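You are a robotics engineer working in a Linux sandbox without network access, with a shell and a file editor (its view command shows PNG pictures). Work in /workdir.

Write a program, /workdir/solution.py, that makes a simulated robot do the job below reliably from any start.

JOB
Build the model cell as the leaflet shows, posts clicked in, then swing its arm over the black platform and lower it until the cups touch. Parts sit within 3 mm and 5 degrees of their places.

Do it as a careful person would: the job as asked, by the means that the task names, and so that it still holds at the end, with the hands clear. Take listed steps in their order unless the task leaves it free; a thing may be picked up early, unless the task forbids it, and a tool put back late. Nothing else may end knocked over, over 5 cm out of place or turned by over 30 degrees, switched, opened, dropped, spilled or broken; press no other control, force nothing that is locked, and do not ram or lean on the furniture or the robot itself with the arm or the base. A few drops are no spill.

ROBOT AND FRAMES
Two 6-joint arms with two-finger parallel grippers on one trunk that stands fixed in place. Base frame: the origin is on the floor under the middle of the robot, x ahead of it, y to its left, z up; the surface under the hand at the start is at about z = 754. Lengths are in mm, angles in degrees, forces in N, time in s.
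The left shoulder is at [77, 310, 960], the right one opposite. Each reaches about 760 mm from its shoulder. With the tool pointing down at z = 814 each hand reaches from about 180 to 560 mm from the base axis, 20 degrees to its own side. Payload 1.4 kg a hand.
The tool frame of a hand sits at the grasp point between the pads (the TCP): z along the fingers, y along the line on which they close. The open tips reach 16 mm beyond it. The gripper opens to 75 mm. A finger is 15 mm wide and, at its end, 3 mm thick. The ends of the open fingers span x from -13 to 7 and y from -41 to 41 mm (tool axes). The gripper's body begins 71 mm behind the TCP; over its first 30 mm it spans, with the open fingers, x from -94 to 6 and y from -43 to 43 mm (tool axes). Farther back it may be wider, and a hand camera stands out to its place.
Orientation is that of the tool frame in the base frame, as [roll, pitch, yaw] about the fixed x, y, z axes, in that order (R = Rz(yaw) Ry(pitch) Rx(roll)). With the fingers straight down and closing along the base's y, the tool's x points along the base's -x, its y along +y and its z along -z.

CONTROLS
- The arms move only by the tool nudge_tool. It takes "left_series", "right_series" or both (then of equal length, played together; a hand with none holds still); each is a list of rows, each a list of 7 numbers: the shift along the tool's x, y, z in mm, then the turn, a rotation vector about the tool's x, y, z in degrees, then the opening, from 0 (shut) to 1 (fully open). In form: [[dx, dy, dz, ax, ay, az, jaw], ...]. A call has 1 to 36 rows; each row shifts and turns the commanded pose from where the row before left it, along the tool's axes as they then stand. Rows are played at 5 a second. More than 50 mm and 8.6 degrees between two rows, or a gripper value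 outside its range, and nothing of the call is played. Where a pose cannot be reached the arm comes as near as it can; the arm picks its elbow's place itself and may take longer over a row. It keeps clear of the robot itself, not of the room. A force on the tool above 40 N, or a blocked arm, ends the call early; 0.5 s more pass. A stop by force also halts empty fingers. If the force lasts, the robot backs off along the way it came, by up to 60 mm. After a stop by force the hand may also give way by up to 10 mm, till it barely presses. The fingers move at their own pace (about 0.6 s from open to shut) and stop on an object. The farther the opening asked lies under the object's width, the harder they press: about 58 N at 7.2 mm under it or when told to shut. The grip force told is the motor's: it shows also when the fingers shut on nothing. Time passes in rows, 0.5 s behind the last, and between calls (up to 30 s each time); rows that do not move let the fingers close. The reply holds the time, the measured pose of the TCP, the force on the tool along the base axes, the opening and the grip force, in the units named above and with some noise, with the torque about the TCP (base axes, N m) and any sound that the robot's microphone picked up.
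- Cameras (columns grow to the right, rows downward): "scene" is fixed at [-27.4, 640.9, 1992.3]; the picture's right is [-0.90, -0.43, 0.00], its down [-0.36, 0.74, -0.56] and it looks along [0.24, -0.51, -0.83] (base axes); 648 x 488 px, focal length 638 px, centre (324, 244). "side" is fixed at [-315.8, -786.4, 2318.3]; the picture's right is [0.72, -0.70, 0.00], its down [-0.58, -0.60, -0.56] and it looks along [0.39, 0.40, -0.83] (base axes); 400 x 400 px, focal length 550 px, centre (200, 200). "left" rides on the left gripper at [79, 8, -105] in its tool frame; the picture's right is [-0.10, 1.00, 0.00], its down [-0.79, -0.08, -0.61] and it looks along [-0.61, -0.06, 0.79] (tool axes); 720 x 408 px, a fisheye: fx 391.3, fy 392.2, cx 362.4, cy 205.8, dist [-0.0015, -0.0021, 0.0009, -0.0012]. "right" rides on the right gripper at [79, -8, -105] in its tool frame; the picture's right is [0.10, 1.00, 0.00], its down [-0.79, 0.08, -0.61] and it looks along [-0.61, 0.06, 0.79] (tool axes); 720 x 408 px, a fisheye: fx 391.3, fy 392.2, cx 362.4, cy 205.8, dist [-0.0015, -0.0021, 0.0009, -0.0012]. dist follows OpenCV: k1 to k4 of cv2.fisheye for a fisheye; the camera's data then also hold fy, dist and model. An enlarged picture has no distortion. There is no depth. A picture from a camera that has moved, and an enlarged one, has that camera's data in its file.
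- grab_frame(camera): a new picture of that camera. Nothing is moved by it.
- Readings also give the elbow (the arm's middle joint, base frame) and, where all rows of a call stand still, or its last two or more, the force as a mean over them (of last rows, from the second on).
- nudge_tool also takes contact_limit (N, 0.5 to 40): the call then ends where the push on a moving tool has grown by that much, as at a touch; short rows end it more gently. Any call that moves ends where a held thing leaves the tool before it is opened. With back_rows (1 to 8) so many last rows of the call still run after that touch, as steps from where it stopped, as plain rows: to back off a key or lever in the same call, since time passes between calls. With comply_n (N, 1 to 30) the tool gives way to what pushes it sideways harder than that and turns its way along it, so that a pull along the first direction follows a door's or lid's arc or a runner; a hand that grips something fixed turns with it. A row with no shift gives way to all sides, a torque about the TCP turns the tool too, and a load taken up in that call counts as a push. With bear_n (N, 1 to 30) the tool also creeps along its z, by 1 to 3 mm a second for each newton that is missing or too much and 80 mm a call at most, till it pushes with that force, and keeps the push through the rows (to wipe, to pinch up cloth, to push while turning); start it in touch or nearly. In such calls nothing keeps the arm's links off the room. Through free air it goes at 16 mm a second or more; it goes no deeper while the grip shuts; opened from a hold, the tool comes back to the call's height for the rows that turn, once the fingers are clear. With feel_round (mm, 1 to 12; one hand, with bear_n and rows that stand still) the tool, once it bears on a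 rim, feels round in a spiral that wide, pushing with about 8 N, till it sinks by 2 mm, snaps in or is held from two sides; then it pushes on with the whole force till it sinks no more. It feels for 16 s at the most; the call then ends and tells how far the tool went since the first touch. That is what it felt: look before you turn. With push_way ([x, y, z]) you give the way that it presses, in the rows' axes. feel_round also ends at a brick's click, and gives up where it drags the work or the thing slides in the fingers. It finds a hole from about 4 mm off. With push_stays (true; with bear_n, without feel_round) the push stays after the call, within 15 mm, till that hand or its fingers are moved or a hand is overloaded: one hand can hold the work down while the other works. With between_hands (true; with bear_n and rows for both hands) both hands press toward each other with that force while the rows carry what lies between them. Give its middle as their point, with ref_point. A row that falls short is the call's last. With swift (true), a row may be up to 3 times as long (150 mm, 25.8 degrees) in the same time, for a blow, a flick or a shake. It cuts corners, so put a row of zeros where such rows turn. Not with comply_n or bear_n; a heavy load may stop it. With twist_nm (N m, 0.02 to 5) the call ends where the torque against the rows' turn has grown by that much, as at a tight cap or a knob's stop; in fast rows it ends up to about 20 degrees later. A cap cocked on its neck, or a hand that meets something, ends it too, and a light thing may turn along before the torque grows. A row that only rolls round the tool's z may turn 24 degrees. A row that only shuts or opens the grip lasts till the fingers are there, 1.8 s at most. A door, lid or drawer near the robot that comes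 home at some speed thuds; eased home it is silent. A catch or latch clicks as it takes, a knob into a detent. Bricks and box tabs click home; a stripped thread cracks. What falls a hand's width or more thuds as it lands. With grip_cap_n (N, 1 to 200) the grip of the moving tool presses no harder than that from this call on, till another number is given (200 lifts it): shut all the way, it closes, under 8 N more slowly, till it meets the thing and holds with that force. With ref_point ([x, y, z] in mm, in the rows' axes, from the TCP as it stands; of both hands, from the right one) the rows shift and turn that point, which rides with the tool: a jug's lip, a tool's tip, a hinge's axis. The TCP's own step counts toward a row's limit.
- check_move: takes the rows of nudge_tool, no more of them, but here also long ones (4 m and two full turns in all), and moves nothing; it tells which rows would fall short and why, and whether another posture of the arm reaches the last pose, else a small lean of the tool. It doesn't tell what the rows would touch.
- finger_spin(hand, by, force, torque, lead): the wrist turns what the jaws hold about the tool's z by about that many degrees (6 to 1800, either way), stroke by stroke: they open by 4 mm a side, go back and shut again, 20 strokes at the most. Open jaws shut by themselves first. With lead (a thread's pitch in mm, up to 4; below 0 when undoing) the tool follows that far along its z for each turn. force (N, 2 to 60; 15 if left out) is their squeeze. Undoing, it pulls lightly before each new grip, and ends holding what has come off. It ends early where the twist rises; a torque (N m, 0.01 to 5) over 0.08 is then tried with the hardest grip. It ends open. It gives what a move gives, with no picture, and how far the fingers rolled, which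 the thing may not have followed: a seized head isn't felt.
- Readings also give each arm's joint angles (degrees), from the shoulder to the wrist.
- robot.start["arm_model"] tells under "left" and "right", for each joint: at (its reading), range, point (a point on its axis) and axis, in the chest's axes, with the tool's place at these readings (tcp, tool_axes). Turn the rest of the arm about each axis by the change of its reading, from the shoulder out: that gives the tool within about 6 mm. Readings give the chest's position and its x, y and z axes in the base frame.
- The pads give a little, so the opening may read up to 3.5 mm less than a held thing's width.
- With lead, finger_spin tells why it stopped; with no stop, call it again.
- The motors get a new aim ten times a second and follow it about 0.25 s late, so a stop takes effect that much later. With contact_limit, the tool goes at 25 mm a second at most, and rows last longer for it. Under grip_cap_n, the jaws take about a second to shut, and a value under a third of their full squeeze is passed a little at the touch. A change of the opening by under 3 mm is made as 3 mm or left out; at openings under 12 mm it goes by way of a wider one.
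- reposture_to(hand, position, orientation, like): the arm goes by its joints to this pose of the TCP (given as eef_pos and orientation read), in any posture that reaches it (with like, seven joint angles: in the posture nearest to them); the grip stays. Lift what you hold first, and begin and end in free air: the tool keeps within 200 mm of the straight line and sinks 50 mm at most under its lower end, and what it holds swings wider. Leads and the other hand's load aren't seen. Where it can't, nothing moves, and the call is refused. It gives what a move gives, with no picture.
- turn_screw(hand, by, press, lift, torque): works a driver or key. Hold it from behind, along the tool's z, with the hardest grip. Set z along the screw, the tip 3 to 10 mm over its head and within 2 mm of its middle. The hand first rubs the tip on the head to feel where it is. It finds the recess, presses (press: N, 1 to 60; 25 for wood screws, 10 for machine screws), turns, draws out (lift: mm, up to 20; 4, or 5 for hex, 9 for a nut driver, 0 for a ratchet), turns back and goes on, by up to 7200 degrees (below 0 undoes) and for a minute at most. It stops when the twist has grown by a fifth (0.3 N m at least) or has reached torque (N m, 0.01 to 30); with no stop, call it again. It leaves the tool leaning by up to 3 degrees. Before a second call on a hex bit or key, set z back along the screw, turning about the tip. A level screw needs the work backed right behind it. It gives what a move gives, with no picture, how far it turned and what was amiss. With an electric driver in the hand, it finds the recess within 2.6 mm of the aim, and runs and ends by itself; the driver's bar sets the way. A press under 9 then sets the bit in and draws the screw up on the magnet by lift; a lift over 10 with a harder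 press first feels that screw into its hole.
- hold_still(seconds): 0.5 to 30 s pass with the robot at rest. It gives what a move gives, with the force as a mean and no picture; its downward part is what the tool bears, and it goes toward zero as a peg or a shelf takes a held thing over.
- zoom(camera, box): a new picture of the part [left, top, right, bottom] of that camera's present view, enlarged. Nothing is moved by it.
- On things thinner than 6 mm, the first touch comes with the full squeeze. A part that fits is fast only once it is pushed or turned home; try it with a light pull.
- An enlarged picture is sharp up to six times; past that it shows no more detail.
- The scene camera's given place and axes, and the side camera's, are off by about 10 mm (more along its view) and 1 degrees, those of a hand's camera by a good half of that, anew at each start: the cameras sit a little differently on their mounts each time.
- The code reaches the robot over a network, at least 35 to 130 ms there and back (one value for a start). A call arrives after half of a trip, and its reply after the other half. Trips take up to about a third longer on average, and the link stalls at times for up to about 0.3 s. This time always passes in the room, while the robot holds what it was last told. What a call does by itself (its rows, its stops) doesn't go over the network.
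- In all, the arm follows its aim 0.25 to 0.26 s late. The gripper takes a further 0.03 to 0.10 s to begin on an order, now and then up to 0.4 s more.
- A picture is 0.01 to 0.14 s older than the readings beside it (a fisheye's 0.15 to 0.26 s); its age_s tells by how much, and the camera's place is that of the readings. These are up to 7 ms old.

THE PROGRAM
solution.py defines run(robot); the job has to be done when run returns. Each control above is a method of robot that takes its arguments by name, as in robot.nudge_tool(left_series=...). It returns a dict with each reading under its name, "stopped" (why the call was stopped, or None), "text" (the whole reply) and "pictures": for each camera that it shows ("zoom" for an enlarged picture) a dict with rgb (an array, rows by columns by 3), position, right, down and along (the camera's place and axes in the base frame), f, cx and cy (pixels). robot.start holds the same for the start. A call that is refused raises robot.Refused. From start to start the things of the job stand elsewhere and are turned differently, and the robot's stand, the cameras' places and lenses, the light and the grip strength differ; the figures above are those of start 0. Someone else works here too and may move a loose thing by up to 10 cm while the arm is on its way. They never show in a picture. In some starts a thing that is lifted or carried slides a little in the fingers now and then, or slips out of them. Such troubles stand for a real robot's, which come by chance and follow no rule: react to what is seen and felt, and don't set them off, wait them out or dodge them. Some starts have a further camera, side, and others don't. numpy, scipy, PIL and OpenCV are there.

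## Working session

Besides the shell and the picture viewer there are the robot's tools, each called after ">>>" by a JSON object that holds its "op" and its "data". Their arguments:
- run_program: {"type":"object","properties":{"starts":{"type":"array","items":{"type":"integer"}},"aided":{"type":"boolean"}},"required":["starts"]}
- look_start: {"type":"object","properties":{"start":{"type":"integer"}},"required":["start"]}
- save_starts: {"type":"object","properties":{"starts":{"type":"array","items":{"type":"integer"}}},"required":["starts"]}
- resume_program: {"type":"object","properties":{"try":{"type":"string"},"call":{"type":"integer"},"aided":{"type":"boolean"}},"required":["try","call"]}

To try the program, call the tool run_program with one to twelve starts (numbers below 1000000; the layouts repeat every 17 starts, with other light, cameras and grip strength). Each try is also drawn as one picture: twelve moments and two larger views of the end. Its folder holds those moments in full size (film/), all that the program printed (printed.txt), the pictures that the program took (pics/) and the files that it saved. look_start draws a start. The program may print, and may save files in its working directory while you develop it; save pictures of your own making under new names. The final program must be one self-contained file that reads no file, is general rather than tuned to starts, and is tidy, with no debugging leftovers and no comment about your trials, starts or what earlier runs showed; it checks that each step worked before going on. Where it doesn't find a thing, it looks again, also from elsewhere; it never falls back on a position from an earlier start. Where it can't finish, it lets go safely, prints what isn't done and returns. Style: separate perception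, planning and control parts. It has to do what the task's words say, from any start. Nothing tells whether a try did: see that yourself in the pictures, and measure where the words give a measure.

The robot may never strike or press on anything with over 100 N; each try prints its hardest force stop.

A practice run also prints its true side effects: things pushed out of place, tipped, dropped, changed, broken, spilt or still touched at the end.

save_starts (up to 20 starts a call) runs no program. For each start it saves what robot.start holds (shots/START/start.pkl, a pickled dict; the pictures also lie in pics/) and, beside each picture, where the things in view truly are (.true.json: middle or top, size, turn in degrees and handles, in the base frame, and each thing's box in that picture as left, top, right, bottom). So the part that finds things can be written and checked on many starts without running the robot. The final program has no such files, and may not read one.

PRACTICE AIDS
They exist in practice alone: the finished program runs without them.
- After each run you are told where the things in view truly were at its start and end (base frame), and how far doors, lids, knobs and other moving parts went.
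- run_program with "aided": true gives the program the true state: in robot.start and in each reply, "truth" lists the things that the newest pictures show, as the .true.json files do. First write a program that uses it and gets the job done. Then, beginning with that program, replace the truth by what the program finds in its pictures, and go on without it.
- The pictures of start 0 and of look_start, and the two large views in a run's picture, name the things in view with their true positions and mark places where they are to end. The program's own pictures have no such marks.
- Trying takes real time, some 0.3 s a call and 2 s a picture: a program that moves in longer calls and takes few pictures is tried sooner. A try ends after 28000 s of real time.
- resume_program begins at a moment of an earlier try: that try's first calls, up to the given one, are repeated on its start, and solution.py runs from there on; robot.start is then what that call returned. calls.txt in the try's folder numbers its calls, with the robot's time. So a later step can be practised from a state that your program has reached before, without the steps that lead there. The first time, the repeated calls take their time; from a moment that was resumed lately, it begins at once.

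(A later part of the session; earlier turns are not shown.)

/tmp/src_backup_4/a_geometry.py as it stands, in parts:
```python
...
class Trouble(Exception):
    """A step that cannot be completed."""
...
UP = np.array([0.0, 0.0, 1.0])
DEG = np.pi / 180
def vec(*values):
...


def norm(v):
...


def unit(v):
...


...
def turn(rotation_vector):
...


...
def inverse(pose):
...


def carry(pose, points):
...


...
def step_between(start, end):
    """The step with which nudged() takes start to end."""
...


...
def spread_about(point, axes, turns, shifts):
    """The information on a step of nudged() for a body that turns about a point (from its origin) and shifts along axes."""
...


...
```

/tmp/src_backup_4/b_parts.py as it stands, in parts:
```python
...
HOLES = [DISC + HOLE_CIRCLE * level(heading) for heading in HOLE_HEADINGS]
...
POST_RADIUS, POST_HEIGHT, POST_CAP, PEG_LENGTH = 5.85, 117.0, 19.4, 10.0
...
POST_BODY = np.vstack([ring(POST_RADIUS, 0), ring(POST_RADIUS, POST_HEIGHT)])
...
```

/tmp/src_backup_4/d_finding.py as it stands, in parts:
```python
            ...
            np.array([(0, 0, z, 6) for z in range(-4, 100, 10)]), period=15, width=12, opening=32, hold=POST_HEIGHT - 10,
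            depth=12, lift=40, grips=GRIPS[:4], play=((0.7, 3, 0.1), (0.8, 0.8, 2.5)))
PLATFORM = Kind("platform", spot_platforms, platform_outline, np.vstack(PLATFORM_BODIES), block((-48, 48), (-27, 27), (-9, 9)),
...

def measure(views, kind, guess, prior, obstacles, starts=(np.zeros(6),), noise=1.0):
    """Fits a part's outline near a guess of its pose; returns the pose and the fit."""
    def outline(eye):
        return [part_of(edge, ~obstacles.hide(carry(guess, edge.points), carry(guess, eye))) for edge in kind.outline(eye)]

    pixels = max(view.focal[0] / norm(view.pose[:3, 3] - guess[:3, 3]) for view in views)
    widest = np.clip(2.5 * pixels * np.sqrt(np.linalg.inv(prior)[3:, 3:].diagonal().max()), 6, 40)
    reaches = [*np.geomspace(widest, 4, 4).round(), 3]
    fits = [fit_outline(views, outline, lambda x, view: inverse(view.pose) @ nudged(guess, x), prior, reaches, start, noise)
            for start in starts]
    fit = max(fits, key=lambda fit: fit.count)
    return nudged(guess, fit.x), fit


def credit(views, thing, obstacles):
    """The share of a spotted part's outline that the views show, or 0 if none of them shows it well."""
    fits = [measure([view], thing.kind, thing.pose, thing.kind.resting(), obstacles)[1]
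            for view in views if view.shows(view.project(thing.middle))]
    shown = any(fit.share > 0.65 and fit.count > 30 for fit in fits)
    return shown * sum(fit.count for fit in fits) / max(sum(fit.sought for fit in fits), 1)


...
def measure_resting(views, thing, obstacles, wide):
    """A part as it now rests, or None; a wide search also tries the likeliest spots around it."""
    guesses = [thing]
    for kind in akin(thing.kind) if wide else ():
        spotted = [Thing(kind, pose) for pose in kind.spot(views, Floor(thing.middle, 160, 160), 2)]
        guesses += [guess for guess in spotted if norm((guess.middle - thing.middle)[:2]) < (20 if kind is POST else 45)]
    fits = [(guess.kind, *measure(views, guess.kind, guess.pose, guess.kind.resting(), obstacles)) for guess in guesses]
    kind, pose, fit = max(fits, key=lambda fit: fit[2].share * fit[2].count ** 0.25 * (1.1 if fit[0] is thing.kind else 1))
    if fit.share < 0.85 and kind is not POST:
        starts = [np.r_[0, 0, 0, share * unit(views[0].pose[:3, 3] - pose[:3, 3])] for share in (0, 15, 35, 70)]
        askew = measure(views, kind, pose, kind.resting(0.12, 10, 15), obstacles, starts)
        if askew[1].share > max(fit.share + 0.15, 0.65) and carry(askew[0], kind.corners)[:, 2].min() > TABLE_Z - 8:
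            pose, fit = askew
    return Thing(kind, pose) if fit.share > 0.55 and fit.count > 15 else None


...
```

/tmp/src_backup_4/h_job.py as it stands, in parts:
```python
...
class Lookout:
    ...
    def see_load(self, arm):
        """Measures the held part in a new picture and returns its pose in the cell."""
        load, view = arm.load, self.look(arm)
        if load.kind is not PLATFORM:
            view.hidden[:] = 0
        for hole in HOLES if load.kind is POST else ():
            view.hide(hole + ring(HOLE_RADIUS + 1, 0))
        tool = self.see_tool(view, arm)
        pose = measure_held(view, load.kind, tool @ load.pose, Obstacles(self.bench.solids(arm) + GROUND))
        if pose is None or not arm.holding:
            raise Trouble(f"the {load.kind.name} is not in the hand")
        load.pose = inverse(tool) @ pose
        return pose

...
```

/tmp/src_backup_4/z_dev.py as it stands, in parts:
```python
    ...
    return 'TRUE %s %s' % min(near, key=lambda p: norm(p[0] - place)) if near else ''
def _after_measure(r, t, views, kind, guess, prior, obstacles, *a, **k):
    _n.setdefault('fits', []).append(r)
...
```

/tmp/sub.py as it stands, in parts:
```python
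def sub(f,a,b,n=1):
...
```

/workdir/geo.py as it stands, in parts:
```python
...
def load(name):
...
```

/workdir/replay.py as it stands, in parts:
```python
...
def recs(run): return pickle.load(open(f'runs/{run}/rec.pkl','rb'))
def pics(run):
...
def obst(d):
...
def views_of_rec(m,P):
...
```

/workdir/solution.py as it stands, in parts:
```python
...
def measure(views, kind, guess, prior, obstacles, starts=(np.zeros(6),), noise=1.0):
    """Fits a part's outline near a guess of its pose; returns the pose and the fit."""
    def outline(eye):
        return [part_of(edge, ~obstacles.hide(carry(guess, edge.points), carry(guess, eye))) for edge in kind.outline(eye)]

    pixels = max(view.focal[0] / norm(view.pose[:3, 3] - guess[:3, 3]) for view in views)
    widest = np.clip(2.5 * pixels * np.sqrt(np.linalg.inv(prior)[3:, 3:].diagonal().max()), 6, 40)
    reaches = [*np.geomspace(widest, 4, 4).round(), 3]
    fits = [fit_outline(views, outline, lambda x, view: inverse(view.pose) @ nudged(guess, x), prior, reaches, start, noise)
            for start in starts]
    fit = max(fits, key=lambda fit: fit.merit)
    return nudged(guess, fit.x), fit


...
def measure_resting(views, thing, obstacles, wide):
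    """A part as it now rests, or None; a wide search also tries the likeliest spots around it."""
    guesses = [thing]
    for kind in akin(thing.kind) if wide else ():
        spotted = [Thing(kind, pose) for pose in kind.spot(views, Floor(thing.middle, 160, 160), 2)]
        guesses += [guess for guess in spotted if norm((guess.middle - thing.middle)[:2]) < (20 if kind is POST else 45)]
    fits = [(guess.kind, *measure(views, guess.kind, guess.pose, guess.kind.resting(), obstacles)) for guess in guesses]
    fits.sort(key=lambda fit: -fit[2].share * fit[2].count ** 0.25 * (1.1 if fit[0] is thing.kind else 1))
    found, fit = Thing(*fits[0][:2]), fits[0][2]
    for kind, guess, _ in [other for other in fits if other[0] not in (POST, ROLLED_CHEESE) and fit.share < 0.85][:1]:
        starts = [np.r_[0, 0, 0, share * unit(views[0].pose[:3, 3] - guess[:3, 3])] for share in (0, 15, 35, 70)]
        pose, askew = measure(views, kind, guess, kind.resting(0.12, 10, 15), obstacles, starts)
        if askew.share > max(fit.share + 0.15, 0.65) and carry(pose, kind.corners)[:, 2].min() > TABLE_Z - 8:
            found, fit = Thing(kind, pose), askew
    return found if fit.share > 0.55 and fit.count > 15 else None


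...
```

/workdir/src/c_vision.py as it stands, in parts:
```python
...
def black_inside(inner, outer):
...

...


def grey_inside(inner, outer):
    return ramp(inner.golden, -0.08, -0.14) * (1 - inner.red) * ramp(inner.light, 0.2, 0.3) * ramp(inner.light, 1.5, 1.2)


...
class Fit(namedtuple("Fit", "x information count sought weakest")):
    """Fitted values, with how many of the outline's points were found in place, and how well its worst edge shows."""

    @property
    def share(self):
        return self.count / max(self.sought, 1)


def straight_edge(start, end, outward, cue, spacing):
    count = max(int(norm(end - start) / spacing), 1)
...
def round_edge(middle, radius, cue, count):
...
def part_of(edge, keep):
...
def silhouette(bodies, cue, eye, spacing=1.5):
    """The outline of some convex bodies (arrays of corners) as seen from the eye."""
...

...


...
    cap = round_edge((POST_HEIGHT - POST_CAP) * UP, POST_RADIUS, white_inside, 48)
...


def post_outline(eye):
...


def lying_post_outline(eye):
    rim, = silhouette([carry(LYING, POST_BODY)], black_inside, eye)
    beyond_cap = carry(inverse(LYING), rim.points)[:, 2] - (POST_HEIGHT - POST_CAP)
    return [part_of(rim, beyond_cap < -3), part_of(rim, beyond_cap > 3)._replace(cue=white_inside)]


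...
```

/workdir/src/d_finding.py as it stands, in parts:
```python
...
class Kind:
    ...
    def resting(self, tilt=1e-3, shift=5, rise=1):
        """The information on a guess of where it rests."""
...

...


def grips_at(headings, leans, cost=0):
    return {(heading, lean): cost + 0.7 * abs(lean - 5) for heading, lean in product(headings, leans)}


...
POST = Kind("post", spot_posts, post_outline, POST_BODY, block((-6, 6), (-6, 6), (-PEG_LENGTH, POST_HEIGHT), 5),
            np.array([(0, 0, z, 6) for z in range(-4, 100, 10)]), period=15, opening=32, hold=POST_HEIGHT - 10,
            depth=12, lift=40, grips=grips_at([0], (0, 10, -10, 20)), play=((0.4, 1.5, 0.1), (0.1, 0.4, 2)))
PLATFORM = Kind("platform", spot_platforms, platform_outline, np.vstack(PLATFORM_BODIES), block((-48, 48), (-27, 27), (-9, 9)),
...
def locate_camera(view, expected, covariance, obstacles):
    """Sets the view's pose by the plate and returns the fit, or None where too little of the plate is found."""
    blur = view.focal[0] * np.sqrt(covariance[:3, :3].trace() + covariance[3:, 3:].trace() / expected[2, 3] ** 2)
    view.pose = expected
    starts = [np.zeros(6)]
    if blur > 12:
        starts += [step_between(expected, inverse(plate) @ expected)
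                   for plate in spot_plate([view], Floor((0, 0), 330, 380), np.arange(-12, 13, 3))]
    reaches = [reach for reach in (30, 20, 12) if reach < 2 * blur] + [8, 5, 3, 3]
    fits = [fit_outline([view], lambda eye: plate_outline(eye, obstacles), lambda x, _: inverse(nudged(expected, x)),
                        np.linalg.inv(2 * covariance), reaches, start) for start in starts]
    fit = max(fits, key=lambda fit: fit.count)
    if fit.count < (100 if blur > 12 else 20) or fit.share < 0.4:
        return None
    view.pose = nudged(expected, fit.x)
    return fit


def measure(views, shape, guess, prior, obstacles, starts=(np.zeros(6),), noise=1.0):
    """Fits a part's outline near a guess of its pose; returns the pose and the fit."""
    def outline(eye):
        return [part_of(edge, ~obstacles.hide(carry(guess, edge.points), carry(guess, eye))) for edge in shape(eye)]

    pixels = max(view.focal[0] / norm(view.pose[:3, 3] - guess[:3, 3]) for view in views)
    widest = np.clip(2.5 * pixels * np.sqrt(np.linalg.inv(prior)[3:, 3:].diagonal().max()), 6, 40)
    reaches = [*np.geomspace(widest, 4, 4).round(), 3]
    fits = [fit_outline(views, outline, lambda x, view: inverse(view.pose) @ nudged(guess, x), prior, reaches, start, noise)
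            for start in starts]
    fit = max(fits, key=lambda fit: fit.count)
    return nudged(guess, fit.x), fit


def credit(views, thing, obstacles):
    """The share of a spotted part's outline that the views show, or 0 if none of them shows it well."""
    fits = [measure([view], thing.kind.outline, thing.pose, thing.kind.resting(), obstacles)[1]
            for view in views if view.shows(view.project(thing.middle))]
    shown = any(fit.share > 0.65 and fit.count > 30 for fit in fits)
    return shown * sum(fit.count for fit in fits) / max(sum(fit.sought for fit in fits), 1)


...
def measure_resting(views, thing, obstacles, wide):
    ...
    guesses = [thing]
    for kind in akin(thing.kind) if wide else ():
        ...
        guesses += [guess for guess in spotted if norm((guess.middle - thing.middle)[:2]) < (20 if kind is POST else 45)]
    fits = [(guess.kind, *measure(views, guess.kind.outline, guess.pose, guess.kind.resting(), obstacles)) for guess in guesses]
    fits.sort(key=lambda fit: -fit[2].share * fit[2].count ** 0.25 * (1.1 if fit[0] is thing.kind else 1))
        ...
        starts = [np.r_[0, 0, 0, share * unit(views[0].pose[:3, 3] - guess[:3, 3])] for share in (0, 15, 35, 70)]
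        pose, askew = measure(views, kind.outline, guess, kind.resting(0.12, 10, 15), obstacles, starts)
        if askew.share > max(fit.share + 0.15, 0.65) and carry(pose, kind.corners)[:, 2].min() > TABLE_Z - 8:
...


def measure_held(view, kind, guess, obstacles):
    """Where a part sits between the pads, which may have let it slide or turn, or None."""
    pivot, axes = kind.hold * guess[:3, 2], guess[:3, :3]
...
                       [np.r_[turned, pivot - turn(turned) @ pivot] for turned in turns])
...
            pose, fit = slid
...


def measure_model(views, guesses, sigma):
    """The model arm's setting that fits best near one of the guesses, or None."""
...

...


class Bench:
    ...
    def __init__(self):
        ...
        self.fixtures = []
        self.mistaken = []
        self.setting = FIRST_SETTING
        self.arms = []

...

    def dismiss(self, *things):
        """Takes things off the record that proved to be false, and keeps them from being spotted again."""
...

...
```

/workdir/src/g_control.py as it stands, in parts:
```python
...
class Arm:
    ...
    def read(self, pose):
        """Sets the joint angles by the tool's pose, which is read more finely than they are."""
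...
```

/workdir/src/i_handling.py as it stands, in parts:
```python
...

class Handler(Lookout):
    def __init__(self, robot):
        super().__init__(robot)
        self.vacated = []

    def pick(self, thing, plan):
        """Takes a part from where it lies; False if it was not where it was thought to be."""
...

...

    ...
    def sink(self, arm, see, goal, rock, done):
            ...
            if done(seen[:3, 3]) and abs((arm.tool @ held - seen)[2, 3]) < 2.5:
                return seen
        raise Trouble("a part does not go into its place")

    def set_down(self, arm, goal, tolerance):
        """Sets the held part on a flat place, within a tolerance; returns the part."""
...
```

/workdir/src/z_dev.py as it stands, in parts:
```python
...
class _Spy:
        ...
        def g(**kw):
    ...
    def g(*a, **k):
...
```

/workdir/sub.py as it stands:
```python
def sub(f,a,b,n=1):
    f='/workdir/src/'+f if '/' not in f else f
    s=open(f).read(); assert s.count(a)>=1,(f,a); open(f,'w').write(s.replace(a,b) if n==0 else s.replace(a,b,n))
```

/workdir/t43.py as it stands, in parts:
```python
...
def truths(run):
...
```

```bash
cd /workdir; cat > /tmp/ed.py <<'E'
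import sys; sys.path.insert(0,'/workdir')
from sub import sub
s=open('/workdir/src/c_vision.py').read()
a=s.index('def post_outline'); b=s.index('def lying_post_outline')
s=s[:a]+'''def post_sides(eye):
    rim, = silhouette([POST_BODY], glossy_inside, eye, 2.4)
    return [part_of(rim, (rim.points[:, 2] > 0.1) & (rim.points[:, 2] < POST_HEIGHT - POST_CAP - 8))]


def post_ends(eye):
    """The near edge of the black rod's foot, and its border with the white cap."""
    foot = round_edge(0 * UP, POST_RADIUS, black_inside, 60)
    cap = round_edge((POST_HEIGHT - POST_CAP) * UP, POST_RADIUS, white_inside, 48)
    foot, cap = (part_of(edge, edge.outward @ unit(eye * (1, 1, 0)) > 0.55) for edge in (foot, cap))
    return [edge._replace(outward=0 * edge.outward - UP) for edge in (foot, cap)]


def post_outline(eye):
    return post_sides(eye) + post_ends(eye)


'''+s[b:]
open('/workdir/src/c_vision.py','w').write(s)
sub('c_vision.py','''def grey_inside''','''def glossy_inside(inner, outer):
    """Not next to a cheese, whose mirror image blurs the edge."""
    return black_inside(inner, outer) * (1 - outer.yellow)


def grey_inside''')
s=open('/workdir/src/d_finding.py').read()
a=s.index('def measure_held'); b=s.index('def measure_model')
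s=s[:a]+'''def measure_held(view, kind, guess, obstacles):
    """Where a part sits between the pads, which may have let it slide or turn, or None."""
    pivot, axes = kind.hold * guess[:3, 2], guess[:3, :3]
    outline = post_ends if kind is POST else kind.outline
    pose, fit = measure([view], outline, guess, spread_about(pivot, axes, *kind.play), obstacles)
    if fit.weakest < 0.4:
        turns = [angle * DEG * axes[:, 1] for angle in (0, 6, -6, 12, -12, 20, -20)]
        slid = measure([view], outline, guess, spread_about(pivot, axes, *np.multiply(kind.play, SLIDE)), obstacles,
                       [np.r_[turned, pivot - turn(turned) @ pivot] for turned in turns])
        if slid[1].count > 1.2 * fit.count + 6 and slid[1].weakest > min(fit.weakest + 0.4, 0.7):
            pose, fit = slid
    if kind is POST:
        # A post's width tells too little of its distance, so its sides only place it sideways.
        sideways = spread_about(pivot, axes, (0.4, 0.01, 0.01), (0.01, 0.4, 0.01))
        return measure([view], post_sides, pose, sideways, obstacles)[0] if fit.count > 5 else None
    return pose if fit.share > 0.25 else None


'''+s[b:]
s=s.replace('''def measure(views, kind, guess,''','''def measure(views, shape, guess,''').replace('for edge in kind.outline(eye)]','for edge in shape(eye)]')
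s=s.replace('measure([view], thing.kind, thing.pose','measure([view], thing.kind.outline, thing.pose').replace('measure(views, guess.kind, guess.pose','measure(views, guess.kind.outline, guess.pose').replace('measure(views, kind, guess, kind.resting(0.12','measure(views, kind.outline, guess, kind.resting(0.12')
s=s.replace('play=((0.7, 3, 0.1), (0.8, 0.8, 2.5))','play=((0.4, 1.5, 0.1), (0.1, 0.4, 2))')
s=s.replace('''def grips_at(''','''SLIDE = ((1, 5, 1), (2, 1, 2.5))  # so many times the play, once a part has slid


def grips_at(''')
s=s.replace("fit = max(fits, key=lambda fit: fit.merit)","fit = max(fits, key=lambda fit: fit.count)")
open('/workdir/src/d_finding.py','w').write(s)
sub('c_vision.py','''

    @property
    def merit(self):
        return self.count * (0.25 + 0.75 * self.weakest)
''','\n')
E
python3 /tmp/ed.py; sed -i 's/def _after_measure(r, t, views, kind,/def _after_measure(r, t, views, shape,/' src/z_dev.py; cat > t52.py <<'E'
# replays the held-post measurements as chains, against the truth
from t43 import *
import lib
_m=lib.measure; fits=[]
def m2(*a,**k):
    r=_m(*a,**k); fits.append(r[1]); return r
lib.measure=m2
E_=[]
for run in sys.argv[1:]:
  T=truths(run); prev=None; P=pics(run)
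  for m in recs(run):
    if m['what']=='resting': prev=None
    if m['what']!='held' or m['kind']!='post': continue
    v,=views_of_rec(m,P); g=m['guess'] if prev is None else v.pose@prev
    fits.clear(); r=measure_held(v,POST,g,obst(m['obstacles']))
    t=T[m['call'],'held'][0]
    if r is None: print(run[-10:],m['call'],'NONE',fits[0][2:]); continue
    prev=inverse(v.pose)@r
    e=carry(r,54*UP)-54*UP-t; fw=unit((g[:3,3]-v.pose[:3,3])*(1,1,0)); e=vec(e@fw,e@np.cross(UP,fw),e[2]); E_.append(e)
    d=step_between(g,r)
    if norm(e[:2])>1.5 or abs(e[2])>2 or len(fits)>2 or norm(d[3:])>2: print(run[-10:],m['call'],'err',e.round(1),'d',d[3:].round(1),'z %.1f'%r[2,3],*['%d/%d/%.2f'%f[2:] for f in fits])
E_=np.array(E_); print(len(E_),np.median(E_,0),np.median(abs(E_-np.median(E_,0)),0)*1.5)
E
python3 t52.py 026_start1 027_start1 027_start3 027_start4 027_start5 025_start0 025_start4 | head -70
```

```text
027_start1 96 err [-1.5  0.4  1. ] d [-0.3  0.8 -0.3] z 35.0 34/34/1.00 70/75/1.00
027_start1 103 err [-1.4  0.8  0.7] d [ 0.1 -0.3  0.1] z 2.7 15/31/0.17 19/34/0.33 34/71/0.60
027_start1 105 err [-0.7  1.3  1.3] d [-0.8 -0.3 -0.1] z 10.4 24/27/0.86 34/71/0.71
027_start3 94 err [ 0.7  0.  -1.4] d [-0.2  1.  -2.7] z 36.6 33/34/0.94 66/75/0.90
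027_start3 96 err [ 0.6 -0.  -2. ] d [ 0.3 -0.  -0. ] z 28.0 34/34/1.00 37/63/0.82
027_start3 106 err [-0.5  0.  -0.8] d [3.4 2.4 0.6] z 21.2 28/34/0.88 61/75/0.92
027_start3 108 err [ 1.2 -0.5 -1.3] d [-3.3 -2.5 -0.5] z 3.7 32/34/0.88 66/75/0.91
027_start3 128 err [ 0.5  0.4 -0.7] d [ 1.   1.3 -2.3] z 33.3 31/34/0.82 64/75/0.90
027_start3 155 err [-1.3 -0.5  2.3] d [-0.1 -0.8  1.1] z 36.3 17/18/1.00 69/75/1.00
027_start3 162 err [-1.2 -0.5  2.2] d [-0.1  0.4  0. ] z 11.2 16/16/1.00 36/74/0.70
027_start3 164 err [-1.2 -0.8  1.7] d [ 0.1 -0.2  0. ] z 3.7 15/19/0.33 16/16/1.00 38/72/0.70
027_start3 194 err [-0.4 -0.6  0.6] d [ 0.3 -0.   0. ] z 2.6 13/24/0.18 16/34/0.24 30/68/0.49
027_start4 111 err [-1.2  0.5  2.1] d [-0.4  0.7  0.6] z 36.1 27/31/1.00 68/74/1.00
027_start4 149 err [-1.7  0.7  1.7] d [-0.3  0.3  0.7] z 36.7 25/34/1.00 69/74/1.00
027_start4 160 err [-1.5 -0.1  1.1] d [ 0.6 -0.2  0.1] z 11.1 32/34/0.94 35/72/0.76
027_start4 166 err [-1.6 -0.6  1.1] d [ 1.2  1.6 -0. ] z 11.1 20/24/0.73 30/37/1.00
027_start4 168 err [-0.9  0.3  1.1] d [0.  0.1 0.1] z 11.1 14/19/0.33 15/19/0.50 4/10/1.00
027_start4 170 err [-2.4 -0.7  1.1] d [1.9 1.7 0. ] z 11.1 16/24/0.36 15/24/0.27 32/39/0.93
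027_start4 172 err [-0.6  0.5  1.4] d [-4.3 -4.8 -1.5] z 11.4 33/34/0.94 15/25/1.00
027_start4 176 err [-1.5  0.   2. ] d [ 0.1 -0.1  0. ] z 11.2 33/34/0.94 34/67/0.96
027_start4 188 err [-1.9  0.1  1.7] d [-0.2 -0.1 -0. ] z 33.7 18/24/0.55 63/69/0.96
027_start4 191 err [-0.8 -0.3  2.1] d [0. 0. 0.] z 16.5 17/25/0.42 59/67/0.93
027_start4 197 err [-3.7  0.2  1.9] d [-0.7  5.2  0.3] z 11.0 28/31/0.83 51/59/0.97
027_start4 199 err [-6.   0.6  2.2] d [-0.4  5.2  0.4] z 11.3 26/29/0.88 43/58/0.93
027_start4 201 err [-8.2 -0.1  1.9] d [-0.3  2.8  0.2] z 10.9 26/29/0.88 37/53/0.91
027_start4 203 err [-9.   0.2  1.6] d [-0.2  1.6  0.1] z 10.6 25/29/0.81 36/51/0.87
027_start4 205 err [-11.2   0.6   1.4] d [-0.6  5.2  0.2] z 10.4 26/29/0.88 23/50/0.85
027_start4 207 err [-13.4   0.1   0.8] d [-0.3  3.3  0.1] z 9.9 25/29/0.88 22/47/0.80
027_start4 209 err [-13.9   0.5   1.3] d [-0.2  2.6  0.1] z 9.3 24/27/0.86 24/46/0.79
027_start4 211 err [-16.2   1.    0.5] d [-0.4  4.1  0.1] z 8.6 25/28/0.87 21/44/0.74
027_start4 213 err [-17.1   1.1  -0.3] d [-0.1  1.2  0. ] z 7.8 18/34/0.62 22/52/0.59
027_start4 215 err [-18.    1.    0.2] d [-0.2  2.2  0.1] z 7.2 19/21/0.88 20/41/0.70
027_start4 217 err [-18.5   0.5  -0.5] d [-0.1  1.1  0. ] z 6.5 17/18/0.94 20/40/0.67
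027_start4 219 err [-19.4   1.2  -0.9] d [-0.   0.1 -0. ] z 6.1 17/18/0.94 20/39/0.68
027_start5 97 err [-0.7  1.2  0.8] d [ 0.7 -2.  -0. ] z 9.9 30/30/1.00 27/67/0.52
025_start0 272 err [-1.9  1.   0.2] d [-0.1 -0.2  0.2] z 33.2 15/15/1.00 54/54/1.00
025_start0 274 err [-1.6 -0.1  1.2] d [0.2 0.1 0. ] z 31.2 15/15/1.00 49/54/0.98
025_start0 286 err [-1.7 -0.1 -0.4] d [ 0.1 -0.1  0. ] z 9.8 15/15/1.00 31/39/1.00
025_start0 288 err [-2.1 -0.3  0. ] d [-0.  0. -0.] z 10.2 15/15/1.00 29/38/1.00
025_start0 290 err [-1.9  0.3 -0.1] d [-0.   0.1  0. ] z 10.1 15/15/1.00 32/40/1.00
025_start0 292 err [-1.7  0.1 -0.2] d [-0.1  0.1 -0. ] z 10.0 15/15/1.00 33/42/1.00
025_start0 294 err [-1.5 -0.1 -0.4] d [-0.  0.  0.] z 9.8 15/15/1.00 33/39/1.00
025_start0 296 err [-1.8 -0.  -0. ] d [-0. -0. -0.] z 10.1 15/15/1.00 30/38/1.00
025_start0 310 err [-2.2 -0.8  0.6] d [-0.   0.1 -0. ] z 30.8 15/15/1.00 34/54/0.98
025_start0 314 err [-1.6 -0.2  0.2] d [ 0.  0. -0.] z 9.4 15/15/1.00 37/54/0.98
025_start0 320 err [-1.2  0.9  0.2] d [-0.  0. -0.] z 9.4 15/15/1.00 37/54/0.98
025_start0 324 err [-1.3  0.8  0.2] d [-0.  0. -0.] z 9.4 15/15/1.00 37/54/0.95
025_start0 342 err [-1.5  0.9  0.3] d [ 0. -0.  0.] z 9.4 15/15/1.00 40/54/0.98
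025_start0 368 err [ 1.  -0.  -2.3] d [ 1.9  0.7 -2.3] z 31.7 32/34/0.88 65/75/0.97
025_start0 370 err [ 0.9 -0.2 -3.1] d [-0.3  0.1 -0.1] z 25.9 33/33/1.00 63/75/0.96
025_start0 373 err [ 1.   0.6 -2.2] d [ 0.1 -0.  -0. ] z 16.8 15/15/1.00 66/75/0.96
025_start0 375 err [ 1.1  0.5 -3.2] d [-0.3  0.  -0. ] z 6.8 22/27/0.64 58/72/0.88
025_start4 101 err [ 1.6 -0.4  1.4] d [ 0.3  0.  -0.4] z 34.4 34/34/1.00 52/75/1.00
025_start4 115 err [1.8 0.  0.5] d [ 0.2  0.  -0. ] z 9.6 15/15/1.00 9/9/1.00
025_start4 117 err [ 1.9  0.  -0.4] d [0.2 0.  0. ] z 9.7 15/15/1.00 9/9/1.00
025_start4 121 err [ 1.7 -0.5 -0.4] d [ 0.2 -0.1  0. ] z 9.7 15/15/1.00 9/9/1.00
025_start4 123 err [ 1.5 -0.1 -0.4] d [ 0.3 -0.   0. ] z 9.7 15/15/1.00 9/9/1.00
025_start4 125 err [ 2.   0.2 -0.4] d [ 0.2 -0.   0. ] z 9.7 15/15/1.00 9/9/1.00
025_start4 127 err [ 1.9 -0.2 -0.4] d [0.2 0.1 0. ] z 9.7 15/15/1.00 10/10/1.00
025_start4 129 err [ 2.6  0.2 -0.4] d [0.2 0.  0.1] z 9.8 15/15/1.00 10/10/1.00
025_start4 131 err [2.  0.  0.6] d [ 0.2  0.1 -0. ] z 9.8 15/15/1.00 10/10/1.00
025_start4 133 err [ 2.1 -0.3  0.6] d [ 0.2 -0.1  0. ] z 9.7 15/15/1.00 9/9/1.00
025_start4 135 err [ 2.7 -0.2  0.6] d [ 0.2  0.1 -0. ] z 9.8 15/15/1.00 10/10/1.00
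025_start4 137 err [ 2.4 -0.1  0.6] d [0.1 0.  0. ] z 9.7 15/15/1.00 10/10/1.00
025_start4 139 err [2.2 0.5 1.3] d [-0.1 -4.5 -0.2] z 25.3 24/24/1.00 75/75/1.00
025_start4 142 err [2.4 0.3 0.8] d [-0.   0.1 -0. ] z 12.8 25/25/1.00 50/75/1.00
025_start4 144 err [1.8 0.  0.9] d [ 0. -0.  0.] z 8.9 25/25/1.00 75/75/1.00
146 [-0.75  0.1   0.33] [1.05 0.54 1.09]
```

```bash
cd /workdir; python3 lg.py 027_start4 146 200 a | grep -v "stock\|route" | cut -c1-150 | tail -48;  python3 crop.py 027_start4 280 0 440 210 0.95 4 188 191 197 205
```

```text
154 held post [-30.5 122.2 15.1] t [-0.9 -0.3] d [0.3 0.2 0 -0.3 0.4 0.1] *0.63/66 TRUE [-32 121 14] -165.0
155 play l 12 p[-32.3 121.4 120.2] h-150 l9 err [12.1 0.3 7.5] r2.6 F [2 -1 3] w 11.0
156 held post [-30 118.6 11.1] t [-2.1 0.6] d [-0.2 -0.3 0 0.5 -0.4 0] *0.69/71 TRUE [-33 119 10] -165.0
157 play l 12 p[-33.2 118.6 120.1] h-150 l9 err [14.7 -2.8 8] r3.3 F [2 -1 3] w 11.0
158 held post [-32 113.8 11] t [-1.5 1.3] d [-0.3 -0.2 0 0.2 -0.5 -0] *0.68/71 TRUE [-34 115 10] -165.0
159 play l 12 p[-34.6 117.8 120.1] h-150 l10 err [17 -5.2 8] r4.0 F [2 -2 3] w 11.0
160 held post [-33.6 112.4 11.1] t [-1.2 1.5] d [-0.1 -0.3 0 0.6 -0.2 0.1] *0.65/70 TRUE [-36 113 10] -165.0
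161 play l 12 p[-36.2 117.3 120.1] h-150 l10 err [18.6 -8 8.2] r4.8 F [2 -2 3] w 11.0
162 held post [-34.3 112.2 11.1] t [-1.6 1.4] d [0.1 -0.7 0 1.3 0.2 0] *0.65/70 TRUE [-37 113 10] -165.0
163 play l 12 p[-36.5 116.7 120] h-150 l10 err [20.5 -11.2 8.3] r5.7 F [4 -2 2] w 11.0
164 held post [-33.7 113 11.2] t [-2 0.5] d [0.4 -0.8 0 1.5 0.7 0.1] *0.65/70 TRUE [-37 113 10] -166.0
165 play l 12 p[-47 118.4 119.7] h-151 l13 err [11.9 -12.5 8.2] r4.3 F [2 -2 3] w 11.0
166 held post [-51.1 116.2 11.1] t [0.8 -0.8] d [1.3 -0.9 0 1.9 2.2 0.1] *0.79/50 TRUE [-52 114 10] -167.0
167 play l 12 p[-46.8 121.3 119.7] h-150 l14 err [7.9 -12.4 8.3] r3.8 F [1 -2 3] w 11.0
168 held post [-49.3 120 11.6] t [-0.5 -1.5] d [1 -1.4 0 3.2 2.3 0.5] *0.79/22 0.59/20 TRUE [-53 117 10] -166.0
169 play l 12 p[-44.6 121.7 119.6] h-150 l15 err [6.3 -13.6 8.7] r3.7 F [2 -3 3] w 11.0
170 held post [-88.7 97.1 17.8] t [21.3 11.1] d [-11.8 21.7 0.2 -40.8 -21.6 6.2] *0.77/48 0.74/49 TRUE [-51 116 10] -166.0
171 play l 16 p[-56.8 125.3 118.8] h-149 l-1 err [-4.9 -8.5 14.2] r2.9 F [-1 -2 6] w 11.0
172 held post [-77.6 117.2 7.8] t [8.8 3] d [0.1 -0.2 0 0.4 0.1 0.1] *0.80/16 TRUE [-53 128 9] -165.0
173 play l 13 p[-40 132 116] h-149 l-9 err [2.9 0.7 1.9] r0.3 F [0 -1 3] w 11.0
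174 held post [-13 151.7 6.8] t [-17.2 -11.6] d [10.2 -19 -1.1 32 16.9 4.3] *0.88/78 0.63/55 TRUE [-28 141 7] -165.0
175 play l 15 p[-33.2 131.9 120.2] h-150 l5 err [1.7 1.9 7.7] r0.4 F [1 -1 4] w 11.0
176 held post [-30.3 135 6.3] t [-5.5 -3.6] d [0.1 -0.1 0 0 0 -0.2] *0.73/77 TRUE [-34 132 9] -165.0
177 play l 3 p[-33 132.6 119.6] h-150 l6 err [9.4 -6.5 22.1] r3.6 F [0 -3 7] w 11.0
178 play l 2 p[-33.1 132.9 118.9] h-150 l6 err [14.5 -10.1 33.3] r5.6 F [-1 0 11] w 11.0
179 play l 2 p[-33.8 133.3 118.4] h-150 l6 err [19.1 -13.8 44.3] r7.5 F [-2 1 13] w 11.0
180 play l 2 p[-34 133.1 117.6] h-150 l6 err [24.5 -18.5 54.5] r9.4 F [-1 -1 18] w 11.0
181 play l 2 p[-34.4 133.1 117] h-150 l6 err [29.9 -23.1 64.9] r11.2 F [-2 0 21] w 11.0
182 play l 2 p[-35.6 134.4 114.8] h-150 l6 err [34.5 -26.8 73.2] r12.7 F [-2 1 24] w 11.0
183 play l 2 p[-36 135.2 110.8] h-150 l7 err [40.5 -31.3 80.9] r14.4 F [-1 -1 28] w 11.0
184 play l 13 p[-32.1 133.3 119.9] h-150 l6 err [0.8 1.2 9.1] r0.9 F [-3 2 2] w 11.0
185 held post [-28.3 134 6.1] t [-5.9 -2.6] d [0.1 -0.1 0 0 0.1 -0.1] *0.71/75 TRUE [-32 132 9] -165.0
185 TROUBLE Trouble a post has missed its hole
186 play l 5 p[-29.7 135 139.8] h-150 l6 err [1.4 1.5 -5.5] r0.7 F [1 -1 -1] w 11.0
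187 play l 14 p[45.3 305.4 142.6] h-75 l12 err [2.1 0.3 -2.5] r0.2 F [-1 0 -0] w 11.0
188 held post [49.2 286.3 36.1] t [-1.5 8.9] d [-8.8 -1.7 -0.1 2 -9.8 7.2] 0.87/83 *0.63/71 TRUE [47 298 32] -90.0
189 play l 4 p[47.3 299.6 125.8] h-75 l4 err [2.6 1.3 -1] r0.3 F [-1 1 -1] w 11.0
190 play l 3 p[45.9 298.4 125.7] h-75 l4 err [3.8 1.2 -2.1] r0.2 F [0 0 -0] w 11.0
191 held post [45.3 308.7 18.3] t [1.3 -6.5] d [6.7 1.4 0 -2.5 12.5 1.3] *0.88/80 0.62/69 TRUE [47 301 14] -89.0
192 play l 13 p[41.5 301.1 119.9] h-75 l8 err [1.1 2.5 8.5] r0.3 F [-1 0 4] w 11.0
193 held post [41.8 303.9 12.6] t [0.5 -2.7] d [0.3 0.1 0 -0.2 0.5 -0] *0.97/109 TRUE [42 299 9] -89.0
194 play l 12 p[41.9 302.3 120] h-75 l9 err [0 5.2 8.6] r1.1 F [-1 0 5] w 11.0
195 held post [42.2 303.1 12.2] t [0.6 -1.4] d [0 0 0 0 0 -0] *0.79/88 TRUE [43 300 9] -89.0
196 play l 12 p[44 297.9 119.6] h-75 l11 err [1.2 3.2 7.9] r0.4 F [-1 1 4] w 11.0
197 held post [45.6 299.9 12.2] t [-0.1 -2.4] d [3 0.4 0 -0.6 5.2 -0.1] *0.90/80 TRUE [46 293 9] -90.0
198 play l 12 p[44.6 296.4 119.5] h-75 l13 err [1.7 1.2 7.9] r0.2 F [-1 0 4] w 11.0
199 held post [45.5 300.2 12.3] t [0.3 -3.5] d [2.9 0.2 0 -0.3 5.2 0.2] *0.74/64 TRUE [46 290 9] -90.0
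200 play l 12 p[44.3 298.6 119.1] h-75 l15 err [1.7 1.8 7.7] r0.3 F [-2 0 4] w 11.0
```

View /workdir/v/a.png

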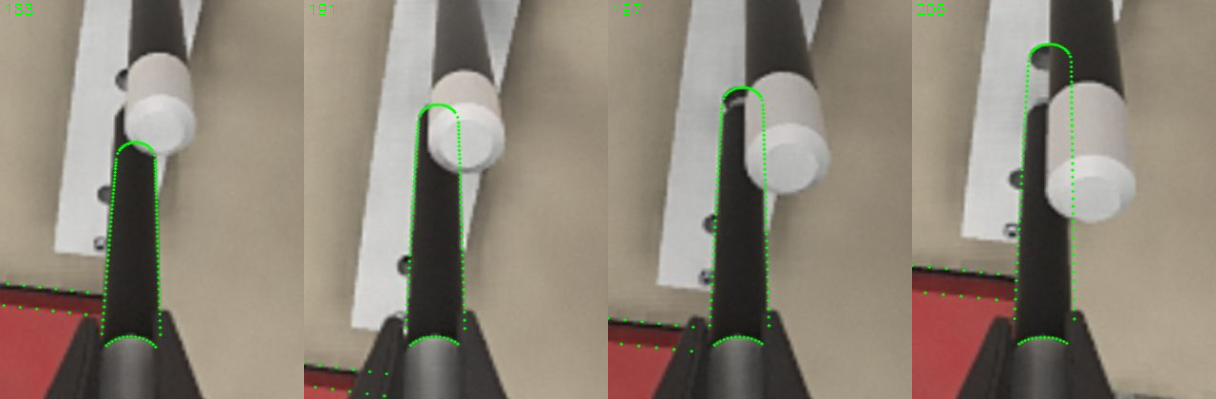

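```bash
cd /workdir; cat > /tmp/ed.py <<'E'
import sys; sys.path.insert(0,'/workdir')
from sub import sub
sub('i_handling.py','''class Handler(Lookout):
    def __init__(self, robot):
        super().__init__(robot)
        self.vacated = []

''','''class Handler(Lookout):
''')
sub('i_handling.py','self.vacated','self.bench.vacated',0)
sub('d_finding.py','''        self.mistaken = []
''','''        self.mistaken = []
        self.vacated = []
''')
sub('d_finding.py','''    def dismiss(self''','''    @property
    def holes(self):
        """The plate's holes, and those from which posts were taken."""
        return HOLES + [old.place for old in self.vacated if old.kind is POST]

    def dismiss(self''')
sub('h_job.py','for hole in HOLES if load.kind','for hole in self.bench.holes if load.kind')
sub('i_handling.py','''                return seen
        raise Trouble("a part''','''                return seen
            if norm((arm.aimed - arm.tool)[:2, 3]) > 11:
                break
        raise Trouble("a part''')
E
python3 /tmp/ed.py; ./build.sh
```

```text
2282 solution.py
```

>>> {"op": "run_program", "data": {"starts": [1,4,5,6], "aided": true}}

```text
start 1: the program ran to its end; ended at 440 s after 234 calls; force stops 0; side effects: none; picture: runs/028_start1/film.png
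truly, at the start (base frame, mm): model platform middle [378.0, -370.0, 749.0], turned -37.0 degrees; model cheese middle [349.0, 251.0, 755.0], turned -124.0 degrees; model cheese middle [564.0, 147.0, 755.0], turned 50.0 degrees; model cheese middle [575.0, 295.0, 755.0], turned -65.0 degrees; magazine post middle [490.0, 268.0, 808.0], turned -90.0 degrees; magazine post middle [490.0, 220.0, 808.0], turned -90.0 degrees; magazine post middle [490.0, 172.0, 808.0], turned -90.0 degrees; model arm middle [458.0, -96.0, 907.0], turned to 35.0 degrees (shut -6.0, open 40.0); model arm turret middle [446.0, -65.0, 803.0], turned to 70.0 degrees (shut -25.0, open 85.0); model cell leaflet middle [649.0, -191.0, 873.0], turned -84.0 degrees
truly, at the end (base frame, mm): model platform middle [353.0, -193.0, 763.0], turned -128.0 degrees; model cheese middle [370.0, 45.0, 769.0], turned -49.0 degrees; model cheese middle [370.0, 45.0, 799.0], turned 20.0 degrees; model cheese middle [369.0, 45.0, 829.0], turned -81.0 degrees; magazine post middle [353.0, 16.0, 809.0], turned -30.0 degrees; magazine post middle [353.0, 74.0, 809.0], turned -75.0 degrees; magazine post middle [403.0, 45.0, 809.0], turned -162.0 degrees; model arm middle [401.0, -134.0, 884.0], turned to -0.1 degrees (shut -6.0, open 40.0)
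truly, parts that move: model arm turns from -6 (shut) to 40 (open) degrees: 35 at the start, -0.1 to 36.1 on the way, -0.1 at the end; model arm turret turns from -25 (shut) to 85 (open) degrees: 70 at the start, 1.2 to 71.6 on the way, 1.4 at the end
The cell is built and its arm is lowered.

start 4: the program ran to its end; ended at 482 s after 251 calls; force stops 0; side effects: none; picture: runs/028_start4/film.png
truly, at the start (base frame, mm): model platform middle [358.0, -491.0, 749.0], turned 65.0 degrees; model cheese middle [566.0, 206.0, 755.0], turned -169.0 degrees; model cheese middle [349.0, 243.0, 755.0], turned -12.0 degrees; model cheese middle [226.0, 109.0, 755.0], turned 41.0 degrees; magazine post middle [440.0, 168.0, 808.0], turned -90.0 degrees; magazine post middle [440.0, 120.0, 808.0], turned -90.0 degrees; magazine post middle [440.0, 72.0, 808.0], turned -90.0 degrees; model arm middle [408.0, -196.0, 907.0], turned to 35.0 degrees (shut -6.0, open 40.0); model arm turret middle [396.0, -165.0, 803.0], turned to 70.0 degrees (shut -25.0, open 85.0); model cell leaflet middle [582.0, -279.0, 873.0], turned -92.0 degrees
truly, at the end (base frame, mm): model platform middle [303.0, -293.0, 763.0], turned 52.0 degrees; model cheese middle [319.0, -55.0, 829.0], turned 161.0 degrees; model cheese middle [319.0, -54.0, 799.0], turned -26.0 degrees; model cheese middle [320.0, -56.0, 769.0], turned 161.0 degrees; magazine post middle [303.0, -84.0, 809.0], turned -33.0 degrees; magazine post middle [303.0, -26.0, 809.0], turned -59.0 degrees; magazine post middle [353.0, -55.0, 809.0], turned -164.0 degrees; model arm middle [350.0, -233.0, 884.0], turned to -0.1 degrees (shut -6.0, open 40.0); model arm turret middle [404.0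, -172.0, 803.0], turned to 0.2 degrees (shut -25.0, open 85.0); model cell leaflet middle [582.0, -279.0, 873.0], turned -92.0 degrees
truly, parts that move: model arm turns from -6 (shut) to 40 (open) degrees: 35 at the start, -0.1 to 35.7 on the way, -0.1 at the end; model arm turret turns from -25 (shut) to 85 (open) degrees: 70 at the start, -0.3 to 70 on the way, 0.2 at the end
The cell is built and its arm is lowered.

start 5: the program ran to its end; ended at 417 s after 212 calls; force stops 0; side effects: none; picture: runs/028_start5/film.png
truly, at the start (base frame, mm): model platform middle [319.0, -399.0, 749.0], turned -114.0 degrees; model cheese middle [280.0, 400.0, 755.0], turned -147.0 degrees; model cheese middle [597.0, 340.0, 755.0], turned -113.0 degrees; model cheese middle [240.0, 107.0, 755.0], turned 49.0 degrees; magazine post middle [490.0, 268.0, 808.0], turned -90.0 degrees; magazine post middle [490.0, 220.0, 808.0], turned -90.0 degrees; magazine post middle [490.0, 172.0, 808.0], turned -90.0 degrees; model arm middle [458.0, -96.0, 907.0], turned to 35.0 degrees (shut -6.0, open 40.0); model arm turret middle [446.0, -65.0, 803.0], turned to 70.0 degrees (shut -25.0, open 85.0)
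truly, at the end (base frame, mm): model platform middle [352.0, -193.0, 763.0], turned -128.0 degrees; model cheese middle [370.0, 45.0, 829.0], turned 94.0 degrees; model cheese middle [370.0, 44.0, 799.0], turned -143.0 degrees; model cheese middle [370.0, 44.0, 769.0], turned 169.0 degrees; magazine post middle [353.0, 16.0, 809.0], turned -29.0 degrees; magazine post middle [353.0, 74.0, 809.0], turned -60.0 degrees; magazine post middle [403.0, 45.0, 809.0], turned -165.0 degrees; model arm middle [400.0, -133.0, 884.0], turned to -0.1 degrees (shut -6.0, open 40.0)
truly, parts that move: model arm turns from -6 (shut) to 40 (open) degrees: 35 at the start, -0.1 to 35 on the way, -0.1 at the end; model arm turret turns from -25 (shut) to 85 (open) degrees: 70 at the start, 0.1 to 70.3 on the way, 0.6 at the end
The cell is built and its arm is lowered.

start 6: the program ran to its end; ended at 502 s after 242 calls; force stops 0; side effects: none; picture: runs/028_start6/film.png
truly, at the start (base frame, mm): model platform middle [307.0, -293.0, 749.0], turned -131.0 degrees; model cheese middle [560.0, 156.0, 755.0], turned -73.0 degrees; model cheese middle [377.0, 304.0, 755.0], turned -95.0 degrees; model cheese middle [372.0, 198.0, 755.0], turned -131.0 degrees; magazine post middle [490.0, 318.0, 808.0], turned -90.0 degrees; magazine post middle [490.0, 270.0, 808.0], turned -90.0 degrees; magazine post middle [490.0, 222.0, 808.0], turned -90.0 degrees; model arm middle [458.0, -46.0, 907.0], turned to 35.0 degrees (shut -6.0, open 40.0); model arm turret middle [446.0, -15.0, 803.0], turned to 70.0 degrees (shut -25.0, open 85.0)
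truly, at the end (base frame, mm): model platform middle [353.0, -143.0, 763.0], turned 52.0 degrees; model cheese middle [370.0, 94.0, 799.0], turned 1.0 degrees; model cheese middle [370.0, 95.0, 829.0], turned -95.0 degrees; model cheese middle [370.0, 95.0, 769.0], turned -11.0 degrees; magazine post middle [353.0, 66.0, 809.0], turned -30.0 degrees; magazine post middle [353.0, 124.0, 809.0], turned -89.0 degrees; magazine post middle [403.0, 95.0, 809.0], turned -150.0 degrees; model arm middle [402.0, -85.0, 884.0], turned to -0.1 degrees (shut -6.0, open 40.0)
truly, parts that move: model arm turns from -6 (shut) to 40 (open) degrees: 35 at the start, -0.1 to 35.2 on the way, -0.1 at the end; model arm turret turns from -25 (shut) to 85 (open) degrees: 70 at the start, 0.9 to 71.1 on the way, 1.9 at the end
The cell is built and its arm is lowered.
```

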